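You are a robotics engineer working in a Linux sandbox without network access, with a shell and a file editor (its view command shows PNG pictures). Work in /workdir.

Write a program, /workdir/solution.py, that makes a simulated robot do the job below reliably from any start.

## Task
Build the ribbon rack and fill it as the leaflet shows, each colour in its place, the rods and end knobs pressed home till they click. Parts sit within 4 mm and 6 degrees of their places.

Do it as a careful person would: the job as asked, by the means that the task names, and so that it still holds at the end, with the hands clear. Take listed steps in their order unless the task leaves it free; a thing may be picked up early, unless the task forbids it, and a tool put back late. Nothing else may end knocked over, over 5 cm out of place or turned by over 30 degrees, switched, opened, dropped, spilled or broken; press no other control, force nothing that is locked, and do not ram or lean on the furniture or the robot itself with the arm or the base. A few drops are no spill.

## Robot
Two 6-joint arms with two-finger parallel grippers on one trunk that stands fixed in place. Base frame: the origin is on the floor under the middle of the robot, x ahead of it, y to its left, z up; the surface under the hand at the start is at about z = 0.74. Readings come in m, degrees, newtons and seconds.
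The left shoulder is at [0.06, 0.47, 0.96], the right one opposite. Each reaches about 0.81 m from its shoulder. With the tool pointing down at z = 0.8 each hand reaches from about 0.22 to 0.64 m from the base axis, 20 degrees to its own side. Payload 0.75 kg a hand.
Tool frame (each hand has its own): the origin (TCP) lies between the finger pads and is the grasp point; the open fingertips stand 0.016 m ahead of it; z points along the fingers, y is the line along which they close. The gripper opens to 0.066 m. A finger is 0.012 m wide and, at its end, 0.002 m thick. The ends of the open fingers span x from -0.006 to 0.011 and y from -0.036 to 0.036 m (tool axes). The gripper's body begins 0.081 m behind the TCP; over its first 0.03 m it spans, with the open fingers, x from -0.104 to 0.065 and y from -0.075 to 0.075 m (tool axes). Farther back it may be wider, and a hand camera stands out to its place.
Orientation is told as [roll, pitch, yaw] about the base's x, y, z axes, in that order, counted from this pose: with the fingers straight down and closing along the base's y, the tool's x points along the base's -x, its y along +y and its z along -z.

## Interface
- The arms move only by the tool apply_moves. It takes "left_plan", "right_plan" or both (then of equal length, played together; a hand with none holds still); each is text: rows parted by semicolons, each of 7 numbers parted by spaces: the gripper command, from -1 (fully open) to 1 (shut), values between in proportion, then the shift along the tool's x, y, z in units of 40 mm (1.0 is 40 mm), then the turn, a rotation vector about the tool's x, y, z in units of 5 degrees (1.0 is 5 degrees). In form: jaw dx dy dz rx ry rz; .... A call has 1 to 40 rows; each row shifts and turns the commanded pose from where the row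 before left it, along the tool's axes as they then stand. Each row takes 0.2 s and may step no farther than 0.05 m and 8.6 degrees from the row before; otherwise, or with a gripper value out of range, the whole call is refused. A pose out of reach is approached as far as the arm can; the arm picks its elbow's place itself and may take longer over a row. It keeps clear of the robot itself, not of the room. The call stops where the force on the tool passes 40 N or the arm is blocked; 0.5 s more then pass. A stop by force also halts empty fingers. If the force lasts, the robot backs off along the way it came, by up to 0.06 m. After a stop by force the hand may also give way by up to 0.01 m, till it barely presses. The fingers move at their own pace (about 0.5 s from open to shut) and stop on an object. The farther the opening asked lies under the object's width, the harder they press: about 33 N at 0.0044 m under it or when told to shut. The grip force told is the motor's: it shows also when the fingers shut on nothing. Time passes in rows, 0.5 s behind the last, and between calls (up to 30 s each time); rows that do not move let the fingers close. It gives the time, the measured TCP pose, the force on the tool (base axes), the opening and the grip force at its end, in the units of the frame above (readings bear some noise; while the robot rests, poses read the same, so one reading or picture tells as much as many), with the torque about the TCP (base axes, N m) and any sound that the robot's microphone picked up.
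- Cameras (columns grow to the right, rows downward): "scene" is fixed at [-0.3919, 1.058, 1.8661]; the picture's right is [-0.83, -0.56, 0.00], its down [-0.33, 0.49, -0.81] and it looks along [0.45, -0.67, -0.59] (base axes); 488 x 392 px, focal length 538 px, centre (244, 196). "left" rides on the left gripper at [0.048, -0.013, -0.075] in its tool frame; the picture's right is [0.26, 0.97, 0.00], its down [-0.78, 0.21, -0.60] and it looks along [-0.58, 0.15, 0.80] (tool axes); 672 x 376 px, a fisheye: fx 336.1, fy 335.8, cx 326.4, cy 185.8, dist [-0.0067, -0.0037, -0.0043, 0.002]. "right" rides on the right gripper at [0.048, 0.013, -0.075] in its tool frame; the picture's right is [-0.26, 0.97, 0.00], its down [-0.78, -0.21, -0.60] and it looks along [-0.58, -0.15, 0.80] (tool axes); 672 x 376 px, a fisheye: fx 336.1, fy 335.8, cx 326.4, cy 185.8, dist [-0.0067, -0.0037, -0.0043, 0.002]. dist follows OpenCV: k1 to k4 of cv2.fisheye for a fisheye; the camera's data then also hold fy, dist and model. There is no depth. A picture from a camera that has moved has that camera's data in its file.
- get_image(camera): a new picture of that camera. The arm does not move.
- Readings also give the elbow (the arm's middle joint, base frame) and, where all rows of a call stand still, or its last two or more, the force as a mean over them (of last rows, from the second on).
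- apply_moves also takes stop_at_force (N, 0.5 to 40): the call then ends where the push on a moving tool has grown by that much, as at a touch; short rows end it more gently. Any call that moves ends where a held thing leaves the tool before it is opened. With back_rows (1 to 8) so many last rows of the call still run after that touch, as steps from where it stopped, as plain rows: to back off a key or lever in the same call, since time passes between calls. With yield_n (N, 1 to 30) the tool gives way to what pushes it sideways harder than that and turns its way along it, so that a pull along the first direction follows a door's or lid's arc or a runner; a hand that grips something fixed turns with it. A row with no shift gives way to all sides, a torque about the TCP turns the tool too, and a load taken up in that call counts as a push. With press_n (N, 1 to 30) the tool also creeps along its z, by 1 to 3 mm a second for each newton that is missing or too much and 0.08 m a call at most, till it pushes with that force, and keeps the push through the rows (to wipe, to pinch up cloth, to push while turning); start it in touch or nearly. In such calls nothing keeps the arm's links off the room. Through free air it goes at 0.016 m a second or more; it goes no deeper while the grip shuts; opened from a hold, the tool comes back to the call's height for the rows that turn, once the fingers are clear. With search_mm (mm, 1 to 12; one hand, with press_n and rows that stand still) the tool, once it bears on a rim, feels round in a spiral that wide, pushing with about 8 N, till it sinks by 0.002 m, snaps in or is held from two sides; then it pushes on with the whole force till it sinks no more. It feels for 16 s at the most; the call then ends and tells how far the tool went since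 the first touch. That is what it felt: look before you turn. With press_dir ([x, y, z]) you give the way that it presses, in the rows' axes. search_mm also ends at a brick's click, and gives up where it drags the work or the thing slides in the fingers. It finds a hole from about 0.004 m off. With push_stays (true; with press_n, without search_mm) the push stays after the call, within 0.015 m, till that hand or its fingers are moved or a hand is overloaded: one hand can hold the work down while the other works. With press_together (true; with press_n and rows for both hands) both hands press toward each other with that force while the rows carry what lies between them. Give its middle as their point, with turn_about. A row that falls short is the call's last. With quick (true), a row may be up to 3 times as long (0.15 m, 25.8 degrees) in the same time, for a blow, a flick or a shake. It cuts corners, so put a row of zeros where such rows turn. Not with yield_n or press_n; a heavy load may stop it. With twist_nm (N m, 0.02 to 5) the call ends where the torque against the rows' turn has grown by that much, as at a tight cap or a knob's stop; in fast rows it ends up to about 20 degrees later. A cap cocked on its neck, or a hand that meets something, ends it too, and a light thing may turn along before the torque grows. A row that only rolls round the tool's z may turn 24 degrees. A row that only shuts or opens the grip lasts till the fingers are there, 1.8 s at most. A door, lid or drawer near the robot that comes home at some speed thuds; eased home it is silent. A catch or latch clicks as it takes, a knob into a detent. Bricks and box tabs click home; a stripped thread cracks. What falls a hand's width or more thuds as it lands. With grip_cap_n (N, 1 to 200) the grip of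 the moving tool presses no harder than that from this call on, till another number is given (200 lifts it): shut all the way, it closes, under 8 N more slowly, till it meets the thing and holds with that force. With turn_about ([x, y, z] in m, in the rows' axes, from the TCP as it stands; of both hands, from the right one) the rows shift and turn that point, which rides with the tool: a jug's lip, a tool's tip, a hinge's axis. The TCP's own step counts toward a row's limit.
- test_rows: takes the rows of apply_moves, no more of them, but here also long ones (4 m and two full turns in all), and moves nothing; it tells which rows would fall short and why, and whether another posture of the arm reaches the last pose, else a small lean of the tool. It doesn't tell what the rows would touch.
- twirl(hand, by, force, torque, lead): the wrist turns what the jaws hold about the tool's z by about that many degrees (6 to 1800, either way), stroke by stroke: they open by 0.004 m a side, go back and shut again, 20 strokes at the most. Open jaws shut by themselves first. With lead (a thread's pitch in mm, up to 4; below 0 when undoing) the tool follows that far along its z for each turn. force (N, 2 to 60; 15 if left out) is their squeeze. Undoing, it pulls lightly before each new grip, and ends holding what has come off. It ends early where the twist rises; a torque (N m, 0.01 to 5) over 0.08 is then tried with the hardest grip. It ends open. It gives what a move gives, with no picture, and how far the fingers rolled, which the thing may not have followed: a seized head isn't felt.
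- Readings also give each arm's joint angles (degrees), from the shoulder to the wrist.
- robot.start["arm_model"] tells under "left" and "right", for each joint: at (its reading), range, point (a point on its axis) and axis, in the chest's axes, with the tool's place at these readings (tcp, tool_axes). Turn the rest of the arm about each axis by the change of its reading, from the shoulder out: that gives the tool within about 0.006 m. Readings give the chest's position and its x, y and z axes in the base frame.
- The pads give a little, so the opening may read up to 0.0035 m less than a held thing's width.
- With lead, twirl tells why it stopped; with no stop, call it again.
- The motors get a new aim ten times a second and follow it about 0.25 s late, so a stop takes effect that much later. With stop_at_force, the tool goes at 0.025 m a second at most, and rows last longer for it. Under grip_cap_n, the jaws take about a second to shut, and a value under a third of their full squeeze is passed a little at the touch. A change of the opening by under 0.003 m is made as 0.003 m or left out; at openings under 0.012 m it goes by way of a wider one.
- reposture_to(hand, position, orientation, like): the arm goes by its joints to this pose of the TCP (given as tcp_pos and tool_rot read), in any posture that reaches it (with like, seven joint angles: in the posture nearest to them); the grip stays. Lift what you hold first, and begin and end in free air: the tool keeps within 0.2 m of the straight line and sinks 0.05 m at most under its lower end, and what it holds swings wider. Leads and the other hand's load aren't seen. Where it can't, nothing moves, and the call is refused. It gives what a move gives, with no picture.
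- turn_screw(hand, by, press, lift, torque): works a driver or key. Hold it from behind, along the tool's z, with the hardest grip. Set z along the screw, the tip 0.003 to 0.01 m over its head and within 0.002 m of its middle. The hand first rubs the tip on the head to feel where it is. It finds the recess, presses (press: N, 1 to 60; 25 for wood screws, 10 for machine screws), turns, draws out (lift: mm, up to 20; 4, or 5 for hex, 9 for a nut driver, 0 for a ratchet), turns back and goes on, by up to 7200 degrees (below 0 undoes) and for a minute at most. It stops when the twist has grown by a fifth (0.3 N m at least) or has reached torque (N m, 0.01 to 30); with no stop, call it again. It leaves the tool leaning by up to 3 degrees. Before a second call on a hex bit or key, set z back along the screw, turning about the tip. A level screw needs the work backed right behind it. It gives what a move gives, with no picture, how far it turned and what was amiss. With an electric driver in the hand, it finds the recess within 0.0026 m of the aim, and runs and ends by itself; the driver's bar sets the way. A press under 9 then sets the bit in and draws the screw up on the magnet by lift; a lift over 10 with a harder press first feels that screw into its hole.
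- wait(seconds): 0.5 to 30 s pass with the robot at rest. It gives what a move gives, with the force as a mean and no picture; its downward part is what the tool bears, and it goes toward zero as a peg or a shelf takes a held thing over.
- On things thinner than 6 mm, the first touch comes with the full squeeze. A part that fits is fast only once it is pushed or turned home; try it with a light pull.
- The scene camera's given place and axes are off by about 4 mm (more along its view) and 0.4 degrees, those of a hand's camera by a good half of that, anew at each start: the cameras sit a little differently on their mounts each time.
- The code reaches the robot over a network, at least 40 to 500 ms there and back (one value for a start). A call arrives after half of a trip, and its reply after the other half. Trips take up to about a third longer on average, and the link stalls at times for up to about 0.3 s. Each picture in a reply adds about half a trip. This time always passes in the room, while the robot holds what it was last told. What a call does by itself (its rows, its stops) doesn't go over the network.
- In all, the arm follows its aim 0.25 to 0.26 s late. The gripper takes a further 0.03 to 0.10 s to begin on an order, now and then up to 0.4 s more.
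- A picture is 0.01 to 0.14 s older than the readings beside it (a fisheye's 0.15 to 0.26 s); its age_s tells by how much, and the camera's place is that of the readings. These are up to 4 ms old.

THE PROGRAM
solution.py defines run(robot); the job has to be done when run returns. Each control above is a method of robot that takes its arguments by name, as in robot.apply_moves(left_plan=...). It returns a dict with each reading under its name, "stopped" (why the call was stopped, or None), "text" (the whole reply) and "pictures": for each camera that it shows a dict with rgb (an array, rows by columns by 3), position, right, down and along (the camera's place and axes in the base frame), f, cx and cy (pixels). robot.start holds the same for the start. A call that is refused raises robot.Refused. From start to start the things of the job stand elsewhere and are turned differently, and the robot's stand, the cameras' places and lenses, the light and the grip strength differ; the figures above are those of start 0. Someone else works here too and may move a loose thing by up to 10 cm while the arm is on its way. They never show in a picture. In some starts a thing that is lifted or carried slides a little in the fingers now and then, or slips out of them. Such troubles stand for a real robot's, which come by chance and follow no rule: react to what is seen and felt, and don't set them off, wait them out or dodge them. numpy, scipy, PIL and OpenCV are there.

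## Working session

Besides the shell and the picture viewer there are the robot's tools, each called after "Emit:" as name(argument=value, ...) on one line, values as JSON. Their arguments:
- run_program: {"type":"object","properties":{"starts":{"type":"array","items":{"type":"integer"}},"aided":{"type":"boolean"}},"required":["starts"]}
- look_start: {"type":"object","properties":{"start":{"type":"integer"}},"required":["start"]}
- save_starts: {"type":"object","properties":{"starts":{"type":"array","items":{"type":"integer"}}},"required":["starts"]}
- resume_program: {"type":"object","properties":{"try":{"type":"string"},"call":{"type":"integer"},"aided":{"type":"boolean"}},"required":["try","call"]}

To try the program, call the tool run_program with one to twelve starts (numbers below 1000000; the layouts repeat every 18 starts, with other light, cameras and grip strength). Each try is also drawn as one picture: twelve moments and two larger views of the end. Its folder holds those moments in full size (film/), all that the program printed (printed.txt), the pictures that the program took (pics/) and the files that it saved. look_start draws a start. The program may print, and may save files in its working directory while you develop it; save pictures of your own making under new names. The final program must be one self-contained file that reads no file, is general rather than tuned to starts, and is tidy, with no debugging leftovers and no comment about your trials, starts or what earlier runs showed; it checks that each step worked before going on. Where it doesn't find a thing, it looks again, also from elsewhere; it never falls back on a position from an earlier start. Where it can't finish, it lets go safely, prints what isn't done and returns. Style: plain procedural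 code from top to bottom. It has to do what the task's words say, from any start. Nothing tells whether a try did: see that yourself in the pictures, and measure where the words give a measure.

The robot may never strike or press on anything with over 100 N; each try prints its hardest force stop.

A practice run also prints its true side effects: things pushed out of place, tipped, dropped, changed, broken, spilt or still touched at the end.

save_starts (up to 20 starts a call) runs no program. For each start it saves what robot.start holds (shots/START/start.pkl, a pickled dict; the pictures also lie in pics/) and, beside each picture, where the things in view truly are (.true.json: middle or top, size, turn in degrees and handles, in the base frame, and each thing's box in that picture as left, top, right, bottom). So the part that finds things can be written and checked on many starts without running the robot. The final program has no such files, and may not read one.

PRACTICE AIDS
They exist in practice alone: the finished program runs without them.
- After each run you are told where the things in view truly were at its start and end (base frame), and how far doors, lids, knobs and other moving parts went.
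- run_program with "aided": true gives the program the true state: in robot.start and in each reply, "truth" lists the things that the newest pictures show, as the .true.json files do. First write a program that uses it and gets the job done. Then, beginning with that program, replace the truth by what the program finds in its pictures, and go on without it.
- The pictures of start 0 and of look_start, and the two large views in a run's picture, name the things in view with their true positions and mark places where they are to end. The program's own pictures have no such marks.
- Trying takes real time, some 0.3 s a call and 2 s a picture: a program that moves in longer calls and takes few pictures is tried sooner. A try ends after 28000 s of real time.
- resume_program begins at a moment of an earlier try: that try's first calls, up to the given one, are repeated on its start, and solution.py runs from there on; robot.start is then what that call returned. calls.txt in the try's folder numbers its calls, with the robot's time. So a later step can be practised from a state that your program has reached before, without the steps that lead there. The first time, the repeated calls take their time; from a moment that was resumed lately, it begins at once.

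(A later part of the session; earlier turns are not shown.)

```bash
cd /workdir/w; cat p5_move.py p6_plan.py
```

```text
# ---------------------------------------------------------------- moving
# A joint rests short of its command: it sags under the arm's weight, and friction holds it within a band.
# A second filter follows the commanded pose, the sags and the bands, and the commands lead by that lag.

LAG = np.array([-2.6, -1.5, -1.0, -1.0, 0.15, 1.04, 0.43, 0.16, 0.21, 0.13])     # four sags a metre, six bands
LAG_SPREAD = np.array([0.35, 0.5, 2.0, 2.0, 0.03, 0.12, 0.07, 0.04, 0.04, 0.04])
AIM_NOISE = spread(0.55, 0.15)
STIFFNESS = np.array([2.8, 4.2, 4.0, 1.15, 2.7, 0.23])                           # N m a degree
OPEN = 66 * MM


class Trouble(Exception):
    """A step has not worked."""


def start_arms(robot):
    start_filter(robot.start)
    world.update(robot=robot, reply=robot.start)
    for hand, arm in arms.items():
        arm.update(opening=OPEN, ways=np.zeros(6), lag=LAG, weight=0, push=np.zeros(3), push_at=np.zeros(3),
                   lag_cov=np.diag(np.r_[np.zeros(6), LAG_SPREAD] ** 2))
        q = joints_for(hand, arm["read"])
        reset_aim(hand, links(hand, q + lag(hand, q, np.zeros(6)))[0], 0.7)


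def joint_twists(hand, q):
    """The tool's twist in the room for a degree of each joint."""
    _, points, axes = links(hand, q)
    return np.column_stack([np.cross(points, axes), axes]).T * DEG


def lag_slopes(hand, q, ways):
    T, points, axes = links(hand, q)
    lever = np.einsum("ij,ij->i", np.cross(Z, T[:3, 3] - T[:3, 2] * 0.1 - points), axes)
    return np.hstack([np.diag(lever)[:, 1:5], np.diag(ways * [1, 0.2 + 1.8 * lever[1], 1, 1, 1, 1])])


def lag(hand, q, ways):
    """By how many degrees the commands lie ahead of the joints."""
    arm = arms[hand]
    T = links(hand, q)[0]
    weight = -Z * arm["weight"]
    wrench = np.r_[arm["push"] - weight, np.cross(apply(T, arm["push_at"]), arm["push"]) - np.cross(T[:3, 3], weight)]
    return lag_slopes(hand, q, ways) @ arm["lag"] + wrench @ joint_twists(hand, q) / DEG / STIFFNESS


def reset_aim(hand, T, share):
    """Takes T for the commanded pose, give or take a share of the bands and sags."""
    arm = arms[hand]
    q = joints_for(hand, T)
    A = joint_twists(hand, q) * share * (arm["lag"][4:] + 0.4)
    arm.update(aim=T, lag_cov=block_diag(A @ A.T, arm["lag_cov"][6:, 6:]))


def learn_lag(hand, before):
    """Corrects the lags by the joints that have clearly moved the way they were led."""
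    arm = arms[hand]
    q = joints_for(hand, arm["read"])
    led = (arm["ways"] != 0) & ((abs(q - before) > 0.4) | arm["far"])
    if not led.any():
        return
    to_joints = np.linalg.inv(joint_twists(hand, q))
    A = np.hstack([-to_joints, lag_slopes(hand, q, arm["ways"])])[led]
    noise = to_joints @ adjoint(arm["read"])
    noise = (noise @ AIM_NOISE @ noise.T + np.eye(6) * 0.06 ** 2)[np.ix_(led, led)]
    cov = arm["lag_cov"] + np.diag(np.r_[np.zeros(6), LAG_SPREAD * 0.06] ** 2)
    A0 = adjoint(arm["read"])
    cov[:6, :6] += A0 @ spread(0.1, 0.02) @ A0.T
    gain = cov @ A.T @ np.linalg.inv(A @ cov @ A.T + noise)
    change = gain @ (joints_for(hand, arm["aim"]) - q - lag(hand, q, arm["ways"]))[led]
    arm.update(aim=from_twist(change[:6]) @ arm["aim"], lag=arm["lag"] + change[6:], lag_cov=cov - gain @ A @ cov)


def reading_for(hand, T):
    """What the readings say when the tool is truly at T."""
    distance, angle = apart(where(hand), T)
    T = T @ from_twist(-to_twist(things[hand]["pose"]) * np.exp(-(distance + angle * 0.003) / 0.06))
    read = T
    for _ in range(3):
        read = read @ inverse(true_tool(hand, read)[0]) @ T
    return read


def line(A, B, step=30, twist=5):
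    """Poses on the straight way from A to B, one for each row; step in mm, twist in degrees."""
    distance, angle = apart(A, B)
    count = int(max(distance / (step * MM), angle / twist)) + 1
    return [blend(A, B, (k + 1) / count) for k in range(count)]


def sweep(hand, A, B):
    """Poses on the way from A to B by the joints."""
    a, b = joints_for(hand, A), joints_for(hand, B)
    poses = [links(hand, a + (b - a) * part)[0] for part in np.linspace(0, 1, 7)]
    distance, angle = np.sum([apart(P, Q) for P, Q in zip(poses, poses[1:])], axis=0)
    count = int(max(distance / 0.04, angle / 7.5)) + 1
    return [links(hand, a + (b - a) * (k + 1) / count)[0] for k in range(count - 1)] + [B]


def rows_for(hand, path, opening):
    """The rows that take the tool along a path of true poses."""
    arm, rows = arms[hand], []
    reached, ways, run = joints_for(hand, arm["read"]), np.zeros(6), np.zeros(6)
    for T in path:
        q = joints_for(hand, reading_for(hand, T))
        step = np.where(abs(q - reached) > 0.05, q - reached, 0)
        run = np.where(step * run < 0, step, run + step)
        ways, reached = np.sign(run), reached + step
        for aim in line(arm["aim"], links(hand, q + lag(hand, q, ways))[0], 49, 8.4):
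            rows.append(np.r_[1 - 2 * opening / OPEN, to_twist(inverse(arm["aim"]) @ aim) / np.repeat([0.04, 5 * DEG], 3)])
            arm["aim"] = aim
    arm.update(ways=np.where(abs(run) > 0.5, ways, 0), far=abs(run) > 2)
    return rows


def held_by(hand):
    return next((name for name, thing in things.items() if thing["parent"] == hand and not name.startswith(hand)), None)


def listen(reply):
    sounds = " ".join(line for line in reply["text"].split("\n") if line.startswith("heard"))
    world["snapped"] = world.get("snapped") or "snap" in sounds or "click" in sounds
    return reply


def take_reply(reply):
    world["reply"] = listen(reply)
    for hand in HANDS:
        note_pose(hand, read_pose(reply, hand))
        note_gap(hand, reply[hand + "_finger_gap"])


def drive(paths, openings=None, rest=2, free=True, **options):
    """Takes the hands along their paths of true poses. free: they are not meant to touch anything."""
    plans, before = {}, {hand: joints_for(hand, arms[hand]["read"]) for hand in paths}
    for hand, path in paths.items():
        arms[hand]["opening"] = (openings or {}).get(hand, arms[hand]["opening"])
        plans[hand] = rows_for(hand, path, arms[hand]["opening"])
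    count = max(len(rows) for rows in plans.values()) + rest
    for hand, rows in plans.items():
        rows += [np.r_[1 - 2 * arms[hand]["opening"] / OPEN, np.zeros(6)]] * (count - len(rows))
    for first in range(0, count, 40):
        texts = {hand + "_plan": "; ".join(" ".join(f"{value:.6f}" for value in row) for row in rows[first:first + 40])
                 for hand, rows in plans.items()}
        take_reply(world["robot"].apply_moves(**texts, **options))
        stopped = world["reply"]["stopped"]
        for hand in paths if stopped else ():
            reset_aim(hand, arms[hand]["read"], 0.7)
        for hand in HANDS:
            name = held_by(hand)
            if name and arms[hand]["gap"] < 5 * MM:
                things[name].update(parent=None, pose=where(name), lost=True)
                arms[hand]["weight"] = 0
                raise Trouble(f"the {name} has slipped from the fingers")
        if stopped:
            raise Trouble(f"a move was stopped: {stopped}")
    for hand in paths:
        if free:
            learn_lag(hand, before[hand])


def move(hand, T, step=30, **options):
    drive({hand: line(where(hand), T, step, min(5, step / 2))}, **options)


def grip(hand, opening, rest=3):
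    drive({hand: []}, {hand: opening}, rest)


def snap(hand):
    return make_view(hand, listen(world["robot"].get_image(camera=hand))["pictures"][hand])


def look(hand, sought=()):
    view = snap(hand)
    follow(view, sought)
    return view


def tool_pose(p, yaw=0, pitch=0):
    """A pose with the fingers down, then swung forward by pitch and turned by yaw."""
    return pose(turn(Z, yaw) @ turn(Y, -pitch) @ DOWN, p)


# ---------------------------------------------------------------- free space

def depths(solid, points):
    """About how far points, in a solid's frame, lie outside it."""
    if "planes" in solid:
        return (points @ solid["planes"].T - solid["offsets"]).max(1)
    along = (points - solid["start"]) @ solid["axis"]
    across = np.linalg.norm(points - solid["start"] - np.outer(along, solid["axis"]), axis=1)
    return np.maximum(across - solid["radius"], np.maximum(-along, along - solid["length"]))


def skin(form):
    """Points spread over a shape's surface."""
    if "skin" not in form:
        found = []
        for solid in form["solids"]:
            cell, corners = np.clip(solid["reach"] / 6, 4 * MM, 14 * MM), solid["corners"]
            parts = np.linspace(0, 1, int(2 * solid["reach"] / cell) + 2)[:, None, None, None]
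            points = np.vstack([corners, (corners[:, None] * parts + corners * (1 - parts)).reshape(-1, 3)])
            points = points[depths(solid, points) > -MM]
            found.append(points[np.unique((points / cell).round(), axis=0, return_index=True)[1]])
        form["skin"] = np.vstack(found)
    return form["skin"]


def solids_of(parts):
    """The solids of some shapes at their poses, each with the room's pose in its frame; their middles and reaches."""
    found = [(solid, inverse(T), apply(T, solid["centre"])) for form, T in parts for solid in form["solids"]]
    return found, np.array([middle for _, _, middle in found]), np.array([solid["reach"] for solid, _, _ in found])


def obstacles(hand, but=()):
    """The solids that a hand has to keep clear of."""
    return solids_of([(thing["shape"], where(name)) for name, thing in things.items()
                      if thing["shape"] and not lost(name) and not riding(name, hand) and name not in but])


def hand_points(hand, opening, loaded=False):
    """Points of a hand and, if loaded, of what it holds, in the tool's frame."""
    points = [skin(things[hand]["shape"])]
    points += [skin(things[f"{hand} finger {side}"]["shape"]) + Y * side * opening / 2 for side in (-1, 1)]
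    points += [apply(thing["pose"], skin(thing["shape"])) for name, thing in things.items()
               if loaded and thing["parent"] == hand and not name.startswith(hand)]
    return np.vstack(points)


def clearance(points, around, enough=0.03, floor=TABLE):
    """How far points of the room stay from the table and from some obstacles, up to enough."""
    solids, middles, reaches = around
    least = min(enough, points[:, 2].min() - floor)
    outside = np.maximum(np.maximum(points.min(0) - middles, middles - points.max(0)), 0)
    for k in np.flatnonzero(np.linalg.norm(outside, axis=1) < reaches + enough):
        least = min(least, depths(solids[k][0], apply(solids[k][1], points)).min())
    return least


def raised(hand, T, height):
    """A pose lifted to a height, and drawn toward the shoulder where the arm needs that."""
    T = moved(T, Z * max(0, height - T[2, 3]))
    inward = unit((shoulder(hand) - T[:3, 3]) * [1, 1, 0])
    return next((P for P in (moved(T, inward * k * 0.01) for k in range(20)) if ease(hand, P) > 2), T)


def route(hand, T, opening):
    """The lowest path to a pose that keeps well clear of everything."""
    here, around = where(hand), obstacles(hand)
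    points, best = hand_points(hand, opening, True), None
    away = []
    if not held_by(hand) and clearance(apply(here, points), around) < 6 * MM:
        away = line(here, here @ shift(0, 0, -35), 18)
        here = away[-1]
    wanted = min([0.02] + [clearance(apply(P, points), around) - 2 * MM for P in (here, T)])
    for height in (0, 0.86, 0.91, 0.96, 1.01, 1.06)[3 * any(map(lost, HOLDERS)):]:
        over = [raised(hand, P, height) if P[2, 3] < height else P for P in (here, T)]
        path = sweep(hand, *over)
        path = line(here, over[0], 35) * (over[0] is not here) + path + line(over[1], T, 35) * (over[1] is not T)
        checks = [blend(A, B, part) for A, B in zip([here] + path, path) for part in (0.5, 1)]
        spare = min(clearance(apply(P, points), around) - min(0.02, wanted + 0.15 * min(apart(P, here)[0], apart(P, T)[0]))
                    for P in checks)
        if best is None or spare > best[0]:
            best = spare, path
        if spare >= 0:
            break
    return away + best[1]


def travel(goals, openings=None):
    """Takes hands to their goals through free space."""
    openings = openings or {}
    drive({hand: route(hand, T, max(arms[hand]["gap"], openings.get(hand, 0))) for hand, T in goals.items()}, openings)


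def gaze(target, distance, azimuth, slant):
    """The tool's pose at which its camera has a target in the clear part of its picture."""
    R = tool_pose(target, azimuth, slant - 27)
    return R @ pose(None, -turn(Y, -27) @ Z * distance) @ shift(-48, 0, 75)


def bearing(hand, point):
    """The direction in which a point lies from a hand's shoulder."""
    way = point - shoulder(hand)
    return np.arctan2(way[1], way[0]) / DEG


def hand_solids(hand, G, opening):
    """A hand's solids as obstacles, with its tool at G."""
    parts = [(things[hand]["shape"], G)]
    parts += [(things[f"{hand} finger {side}"]["shape"], G @ pose(None, Y * side * opening / 2)) for side in (-1, 1)]
    return solids_of(parts)


def in_the_way(eye, target, around):
    """Whether an obstacle stands between an eye and a point, some way short of that point."""
    ray, length = unit(target - eye)[None], np.linalg.norm(target - eye) - 0.035
    return any(crosses(solid, apply(T, eye), ray @ T[:3, :3].T, np.array([length]))[0] for solid, T, _ in around[0])


def plan_gaze(hand, target, distance, azimuth, slant, other_tools=()):
    """A pose with a clear view of a target, near to the wanted one. other_tools: where the other hand will be."""
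    other = OTHER[hand]
    groups = [obstacles(hand, [name for name in things if other_tools and riding(name, other)])]
    groups += [hand_solids(other, T, OPEN) for T in other_tools]
    points, best = hand_points(hand, arms[hand]["gap"], True), (0, None)
    for cost, further, swung, tilted in sorted((further / 0.5 + abs(swung) / 200 + abs(tilted) / 120, further, swung, tilted)
                                               for further in (0, 0.05, 0.11) for swung in range(-90, 91, 15)
                                               for tilted in (-30, -15, 0, 12)):
        T = gaze(target, distance + further, azimuth + swung, slant + tilted)
        worth = min(ease(hand, T) / 15, 1) * np.exp(-cost)
        if worth > best[0]:
            worth *= min((clearance(apply(T, points), group, 0.05) - 0.02) / 0.03 for group in groups)
        if worth > best[0]:
            worth *= 0.3 if any(in_the_way(apply(T, [0.048, 0, -0.075]), target, group) for group in groups) else 1
            best = max(best, (worth, T), key=lambda option: option[0])
    return best[1]
```

```bash
cd /workdir/w; cat p7_grasp.py p8_job.py
```

```text
# ---------------------------------------------------------------- grasps
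# A grasp is the tool's pose in a part's frame. A style is a grasp with the part's width there and a cost;
# it stands for all the grasps that the part's symmetries make of it.

ROLLS = [pose(turn(Y, angle)) for angle in range(0, 360, 10)]


def style(place, yaw, lean, depth, width, cost, side=np.eye(4), play=17):
    """place: the point between the pads, in mm; depth: how far that lies ahead of the TCP."""
    G = shift(*place) @ side @ tool_pose((0, 0, 0), yaw, lean) @ shift(-2.5, 0, -depth)
    return {"grasp": G, "width": width * MM, "opening": min(OPEN, (width + play) * MM), "cost": cost + depth / 80}


def styles(name):
    """The ways to hold a part, and its symmetries."""
    if name in SPOOLS:
        return ([style((0, 0, 0), 90, lean, depth, 55.4, abs(lean - 15) / 200)
                 for lean, depth in ((0, 1), (12, 1), (22, 1), (22, 6), (45, 11), (60, 11))],
                ROLLS + [R @ pose(turn(X, 180)) for R in ROLLS])
    if name in KNOBS:
        return [style((0, -1, 0), yaw, lean, depth, 25, abs(lean - 35) / 300) for yaw in (90, -90)
                for lean, depth in ((0, 8), (20, 8), (35, 8), (35, 11), (50, 11))], ROLLS
    if name in RODS:
        end = ROD_ENDS[RODS.index(name)]
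        return ([style((0, -4, 0), -90, lean, depth, 21.4, 0) for lean, depth in ((0, 5), (15, 5), (30, 7), (15, 10))]
                + [style((0, -s, 0), yaw, lean, depth, 11.4, abs(30 - lean) / 200) for s in (37, end - 37)
                   for yaw in (90, -90) for lean, depth in ((0, 11), (20, 11), (35, 6))]), ROLLS
    if name == "upright":
        return [style((12, 0, 85), 0, lean, 3, 18.8, abs(lean - 25) / 200, play=26)
                for lean in (0, 15, 25, 35, 45)], [np.eye(4)]
    return ([style((0, y, 0), 90, lean, 8, 13.8, abs(y) / 200 + abs(lean - 20) / 300, play=play)
             for y, play in ((0, 11), (-50, 16), (50, 16)) for lean in (0, 20, 40)]
            + [style((0, y, 0), yaw, lean, 12, 11.8, 0, pose(turn(Y, 90)), 12)
               for y in (-22, 22) for yaw in (90, -90) for lean in (0, 20)]), [np.eye(4), pose(turn(Z, 180))]


def merit(hand, T, points, around):
    """From below 0 (not possible) to 1: how well a tool pose, and the way to it along the fingers, suits a hand."""
    eased = ease(hand, T)
    if eased > 0:
        eased = min(eased, ease(hand, T @ shift(0, 0, -50)) + 5)
    if eased <= 0:
        return -1
    clear = min(clearance(apply(T @ shift(0, 0, -back), points), around, 0.012) + back * 0.1 * MM for back in (0, 20, 45))
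    roots = clearance(apply(T, points[points[:, 2] < -0.03]), around)
    return min(eased / 30, 1) ** 0.5 * np.clip(min((clear - 0.5 * MM) / (4 * MM), (roots - 4 * MM) / (12 * MM)), -1, 1)


def grasp_options(hand, name, T, ways):
    """For each of some styles, with the part at T: its merit and its best grasp."""
    before = {key: things[name][key] for key in ("parent", "pose")}
    things[name].update(parent=None, pose=T)
    around = obstacles(hand, family(OTHER[hand]))
    things[name].update(before)
    options, symmetries = [], styles(name)[1]
    for way in ways:
        points, best = hand_points(hand, way["opening"]), (-1, way["grasp"])
        for G in sorted((S @ way["grasp"] for S in symmetries), key=lambda G: (T @ G)[2, 2]):
            most = np.exp(-way["cost"] - 0.4 * (1 + (T @ G)[2, 2]))
            if most > best[0] and (T @ G)[2, 2] < -0.2:
                best = max(best, (most * merit(hand, T @ G, points, around), G), key=lambda option: option[0])
        options.append(dict(way, merit=best[0], grasp=best[1]))
    return options


def meeting(grasps):
    """The best pose in the air for a part that both hands hold by these grasps, and its merit."""
    left, right = (grasps[hand][:3, 2] for hand in HANDS)
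    own = np.column_stack([unit(left + right), unit(left - right), np.cross(unit(left + right), unit(left - right))])
    level = np.column_stack([-Z, -Y, np.cross(Z, Y)])
    poses = [pose(turn(Y, -ahead) @ turn(Z, yaw) @ turn(X, bank) @ level @ own.T, [x, 0, 0.99])
             for x in (0.33, 0.39) for ahead in (0, 25) for yaw in (-30, 0, 30) for bank in (-15, 15)]
    merits = [min(ease(hand, T @ G @ shift(0, 0, -back)) for hand, G in grasps.items() for back in (0, 70)) for T in poses]
    return poses[int(np.argmax(merits))], max(merits) / 30


def plan_passing(name, giver, starts, ends, least):
    """The best way, if better than least, to pass a part from one of some grasps to one of some others."""
    taker, up, best = OTHER[giver], pose(None, 2 * Z), (least, None)
    for a in sorted(starts, key=lambda way: -way["merit"])[:6]:
        around = hand_solids(giver, up @ a["grasp"], a["width"] + 0.008)
        for b in sorted(ends, key=lambda way: -way["merit"])[:6]:
            points = hand_points(taker, b["opening"])
            most = 0.6 * min(a["merit"], b["merit"]) + 0.05 * (a["merit"] + b["merit"])
            for G in (S @ b["grasp"] for S in styles(name)[1][::2 if name != "bar" else 1]):
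                if most <= best[0] or min(a["merit"], b["merit"]) <= 0 or not -0.5 < G[:3, 2] @ a["grasp"][:3, 2] < 0.6:
                    continue
                clear = clearance(apply(up @ G, points), around)
                bodies = clearance(apply(up @ G, points[points[:, 2] < -0.04]), around, 0.05)
                worth = most * min(1, clear / (5 * MM), (bodies - 0.01) / 0.03)
                if worth > best[0]:
                    T, room = meeting({giver: a["grasp"], taker: G})
                    if worth * min(room, 1) > best[0]:
                        best = worth * min(room, 1), [(giver, a, a["grasp"], None), (taker, dict(b, grasp=G), b["grasp"], T)]
    return best


def plan_carry(name, goal, hands):
    """How to get a part to its goal in one of these hands: a list of steps, each a hand, a style with the
    grasp to take, the grasp as it is counted from then on, and the pose at which the part is passed over."""
    ways, holder = styles(name)[0], things[name]["parent"]
    ends = {hand: grasp_options(hand, name, goal, ways) for hand in hands}
    if holder in HANDS:
        gap = arms[holder]["gap"]
        held = {"grasp": on(name, holder), "width": gap, "opening": min(OPEN, gap + 0.01), "cost": 0, "merit": 1}
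        starts = {holder: [held], OTHER[holder]: []}
        direct = [(holder, held, grasp_options(holder, name, goal, [held])[0])] * (holder in hands)
    else:
        starts = {hand: grasp_options(hand, name, where(name), ways) for hand in HANDS}
        direct = [(hand, a, b) for hand in hands for a, b in zip(starts[hand], ends[hand])]
    best = max([(0.02, None)] + [(min(a["merit"], b["merit"]), [(hand, a, b["grasp"], None)]) for hand, a, b in direct],
               key=lambda plan: plan[0])
    for taker in hands if best[0] < 0.3 else ():
        best = max(best, plan_passing(name, OTHER[taker], starts[OTHER[taker]], ends[taker], best[0]), key=lambda plan: plan[0])
    if best[1] is None and holder in HANDS:
        best = plan_passing(name, holder, [held], [dict(way, merit=np.exp(-way["cost"])) for way in ways], 0.02)
    if best[1] is None:
        raise Trouble(f"there is no way to carry the {name}")
    return best[1]


def plan_brace(spot, other_tool, present):
    """The left tool's pose on the upright at which its shut fingertips bear on the back, at or near a spot.
    other_tool: where the right hand will be; present: a pose that is kept if it is nearly as good."""
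    U, points = where("upright"), hand_points("left", 0)
    around = obstacles("left", family("right") + ["upright"])
    other = hand_solids("right", other_tool, arms["right"]["gap"])
    plate, roots, best = things["upright"]["shape"]["solids"][0], points[points[:, 2] < -0.03], (0, None)
    for lower in (0, 0.02, 0.04, 0.06):
        for yaw in range(-135, -29, 15):
            for lean in (45, 55, 65, 75):
                T = tool_pose((0, 0, 0), yaw, lean)
                turned = apply(T, points)
                tip = turned[np.argmin(turned[:, 1] + 9 * (points[:, 2] < 0.01))]
                T = moved(T, np.array([spot[0], UPRIGHT_HALF * MM, spot[2] - lower]) - tip)
                most = np.exp(-abs(yaw + 90) / 300 - lower / 0.04 + 0.3 * np.allclose(T, present))
                if most > best[0] and spot[2] - lower > 0.025:
                    worth = min(merit("left", U @ T, points, around), depths(plate, apply(T, roots)).min() / 0.02,
                                (clearance(apply(U @ T, roots), other, 0.06) - 0.01) / 0.03)
                    best = max(best, (most * worth, T), key=lambda option: option[0])
    if best[1] is None:
        raise Trouble("the left hand cannot get behind the upright")
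    return best[1]


# ---------------------------------------------------------------- looking round

def nearest_hand(point):
    """The hand that looks at a point best: an empty one, and the nearer."""
    return min(HANDS, key=lambda hand: np.linalg.norm(shoulder(hand) - point) + 0.3 * bool(held_by(hand)))


def make_room(hand):
    """Takes a hand up to its own side."""
    T = tool_pose([0.3, -0.36 * SIDE[hand], 1.03], 20 * SIDE[hand], 10)
    if apart(where(hand), T)[0] > 0.03:
        travel({hand: T})


def view_of(point, distance, swung=0):
    """Takes a picture of a point from above. Gives it unfitted."""
    hand = nearest_hand(point)
    if np.linalg.norm(where(OTHER[hand])[:2, 3] - point[:2]) < 0.25:
        make_room(OTHER[hand])
    T = plan_gaze(hand, point, distance, bearing(hand, point) + swung, 35)
    travel({hand: T}, {} if held_by(hand) else {hand: OPEN})
    return snap(hand)


def survey():
    """Finds the mat, the tray and the base, and reads the spools' colours."""
    spots = {"left": np.array([0.45, 0.26, TABLE]), "right": np.array([0.45, -0.38, TABLE])}
    for number, (azimuth, slant) in enumerate(((0, 27), (-25, 35), (25, 35), (0, 15), (-45, 40), (45, 40))):
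        if number >= 3 and not lost("mat") and not lost("tray") and all(things[name]["sure"] for name in SPOOLS):
            break
        travel({hand: gaze(spots[hand], 0.42, azimuth, slant) for hand in HANDS})
        for hand, name, middle in (("left", "mat", -0.1 * Y), ("right", "tray", 0 * Y)):
            view = snap(hand)
            follow(view, [name])
            if seen(view, name, 0.7, 30) or find_holder(view, name, spots[hand] - middle, range(-30, 31, 5)):
                spots[hand] = apply(where(name), middle)
                if name == "tray":
                    read_colours(view)
    if lost("mat") or lost("tray"):
        raise Trouble("the mat or the tray is not in sight")
    world["middle"] = (apply(where("mat"), -0.0965 * Y) + where("tray")[:3, 3]) / 2
    put("stand", None, pose(None, world["middle"]), spread(0, 0))
    things["base"]["pose"] = pose(None, world["middle"])
    things["bar"]["pose"] = where("mat") @ shift(*BAR_HOME)
    locate("base")
    locate("bar")


def recognise(view, name, spot):
    """Whether a picture shows a thing: where it was, in its holder that has been moved, or by itself."""
    carrier = root(name)
    follow(view, [name])
    if carrier in HOLDERS and (lost(name) or agreement(view["marks"], carrier)[1] < 0.7 or carrier not in view["marks"]):
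        bare = carrier == "base" and family("base") == ["base"]
        yaws = range(0, 180, 6) if bare else heading(where(carrier)) + np.arange(-45, 46, 5)
        if not find_holder(view, carrier, spot + where(carrier)[:3, 3] - where(name)[:3, 3], yaws):
            return False
    if name in HOLDERS or (not lost(name) and seen(view, name, 0.7, 10)):
        return True
    return find_loose(view, name, spot)


def locate(name):
    """Finds a thing: looks where it last was, from several sides, and then all over the table."""
    last = where(name)[:3, 3]
    last = np.array([np.clip(last[0], 0.3, 0.62), last[1], min(last[2], TABLE + 0.03)])
    others = sorted((world["middle"] + [x, y, 0] for x in (-0.08, 0.1) for y in (-0.5, -0.3, -0.1, 0.1, 0.3, 0.5)),
                    key=lambda spot: np.linalg.norm(spot - last))
    big = name in HOLDERS or name == "upright"
    for spot, swung in [(last, 0), (last, 40), (last, -40)] + [(spot, 0) for spot in others]:
        if not recognise(view_of(spot, 0.38 if big else 0.3, swung), name, spot):
            continue
        spot = where(name)[:3, 3]
        for swung in (-30, 30):
            if recognise(view_of(spot, 0.33 if big else 0.2, swung), name, spot) and np.linalg.norm(where(name)[:3, 3] - spot) < 0.02:
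                return
    raise Trouble(f"the {name} is not in sight")


# ---------------------------------------------------------------- placing the base
# The base is drawn over the table by the open fingertips in its slot, till both arms reach all of the rack.

def rack_ease(B):
    """How easily the arms reach the farthest places of a rack whose base lies at B."""
    needs = [("left", [tool_pose((0.026, 0.075, 0.09), 0, lean) for lean in (15, 30, 45)])]
    for x, z in ((-0.058, 0.045), (0.087, 0.115)):
        needs.append(("left", [tool_pose((x, 0.097, z), yaw, lean) for yaw in (-60, -75, -90) for lean in (45, 55)]))
        needs.append(("right", [pose(turn(Y, -roll), (x, 0.046, z)) @ tool_pose((0, 0, 0), 90, 22) for roll in (0, 20, 40)]))
    return min(max(ease(hand, B @ T) for T in poses) for hand, poses in needs)


def level_pose(x, y, yaw):
    return pose(turn(Z, yaw), [x, y, TABLE + BASE_SIZE[2] * MM])


def slide_path(corners):
    """Poses of the base, close together, along a line through some (x, y, yaw)."""
    path = []
    for a, b in zip(corners, corners[1:]):
        count = int(max(np.hypot(*np.subtract(b, a)[:2]) / 0.01, abs(b[2] - a[2]) / 5)) + 1
        path += [level_pose(*values) for values in np.linspace(a, b, count + 1)[1:]]
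    return path


def plan_slide():
    """The way to a pose of the base at which the rack is in easy reach."""
    B, middle = where("base"), world["middle"]
    here = np.array([B[0, 3], B[1, 3], heading(B)])
    points = skin(things["base"]["shape"])
    points = points[(points[:, 2] < -0.015) & (abs(points[:, :2]) > [0.115, 0.105]).any(1)]
    around = obstacles("base", family("left") + family("right"))

    def room(T):
        return clearance(apply(moved(T, Z * 0.002), points), around, 0.02, 0)

    goals = [(x, y, yaw) for x in middle[0] + np.arange(-0.1, 0.021, 0.02) for y in middle[1] + np.arange(-0.07, 0.071, 0.01)
             for yaw in range(-20, 21, 10)]
    worths = [min(rack_ease(level_pose(*goal)), 32) - 40 * np.hypot(*(goal - here)[:2]) - abs(goal[2]) / 10
              - abs(wrap(goal[2] - here[2])) / 20 - 1500 * max(0, 0.014 - room(level_pose(*goal))) for goal in goals]
    goal = np.array(goals[int(np.argmax(worths))])
    if 60 < here[2] - goal[2] or here[2] - goal[2] < -130:
        here[2] = here[2] % 360
    ways = [[here, goal]]
    ways += [[here, (x, y, here[2]), (x, y, goal[2]), goal] for x in middle[0] - np.array([0.03, 0.06])
             for y in middle[1] + np.arange(-0.03, 0.031, 0.01)]
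    paths = [slide_path(corners) for corners in ways]
    return max(paths, key=lambda path: min(0.012, *map(room, path[2:] + path[-1:])) - len(path) * 2e-4)


def slot_grips():
    return [shift(SLOT_X + x, SLOT_Y, 0) @ tool_pose((0, 0, 0), yaw, lean) @ shift(-3, 0, -4.5)
            for lean in (5, 15, 25) for yaw in (90, -90) for x in (0, -19, 19)]


def slide_base(path):
    """Draws the base along as much of a path as one hand can follow."""
    options = []
    for hand in HANDS:
        for number, G in enumerate(slot_grips()):
            eases = np.minimum.accumulate([ease(hand, where("base") @ G @ shift(0, 0, -15))] + [ease(hand, B @ G) for B in path])
            count = (eases > 4).sum() - 1
            options.append((count + min(eases[max(count, 0)], 20) / 5 - number / 12, count, hand, G))
    _, count, hand, G = max(options, key=lambda option: option[0])
    if count < 1:
        raise Trouble("no hand reaches the base's slot")
    make_room(OTHER[hand])
    travel({hand: raised(hand, where("base") @ G, TABLE + 0.1)}, {hand: OPEN})
    for height in (0.022, 0):
        unsettle("base", 2, 1)
        if not seen(look(hand, ["base"]), "base", 0.7, 30, [HOLLOW]):
            raise Trouble("the base is not where it was")
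        move(hand, moved(where("base") @ G, Z * height), 15 if height else 6, free=height > 0)
    try:
        for last in list(range(3, count - 1, 4)) + [count - 1] * 2:
            play = to_twist(on("base", hand) @ inverse(G) @ shift(SLOT_X, SLOT_Y, 0)) - np.array([SLOT_X, SLOT_Y, 0, 0, 0, 0]) * MM
            play = from_twist(np.clip(play, -PLAY, PLAY))
            lead = shift(SLOT_X, SLOT_Y, 0) @ play @ shift(-SLOT_X, -SLOT_Y, 0) @ G
            steps = line(where("base"), path[last], 10, 4)
            hand_over("base", hand)
            try:
                drive({hand: [B @ lead for B in steps]}, free=False)
            finally:
                B = where("base")
                put("base", None, level_pose(B[0, 3], B[1, 3], heading(B)), spread([6, 6, 0.1], [0.05, 0.05, 4]))
            if not seen(look(hand, ["base"]), "base", 0.7, 40) or apart(where("base"), path[last])[0] > 0.05:
                raise Trouble("the base has not followed the hand")
        move(hand, moved(where("base") @ G, Z * 0.003), 6, free=False)
    finally:
        move(hand, raised(hand, where(hand), TABLE + 0.075), 10, free=False)
    for name in HOLDERS:
        unsettle(name, 3, 1)
    look(hand, ["base"])


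PLAY = np.array([0.024, 0.003, 0, 0, 0, 8 * DEG])


def place_base():
    for attempt in range(8):
        if rack_ease(where("base")) > (22 if attempt < 3 else 14) and abs(heading(where("base"))) < 30:
            return
        try:
            slide_base(plan_slide())
        except Trouble as trouble:
            print(f"base: {trouble}")
            locate("base")
    raise Trouble("the base would not come within reach")
```

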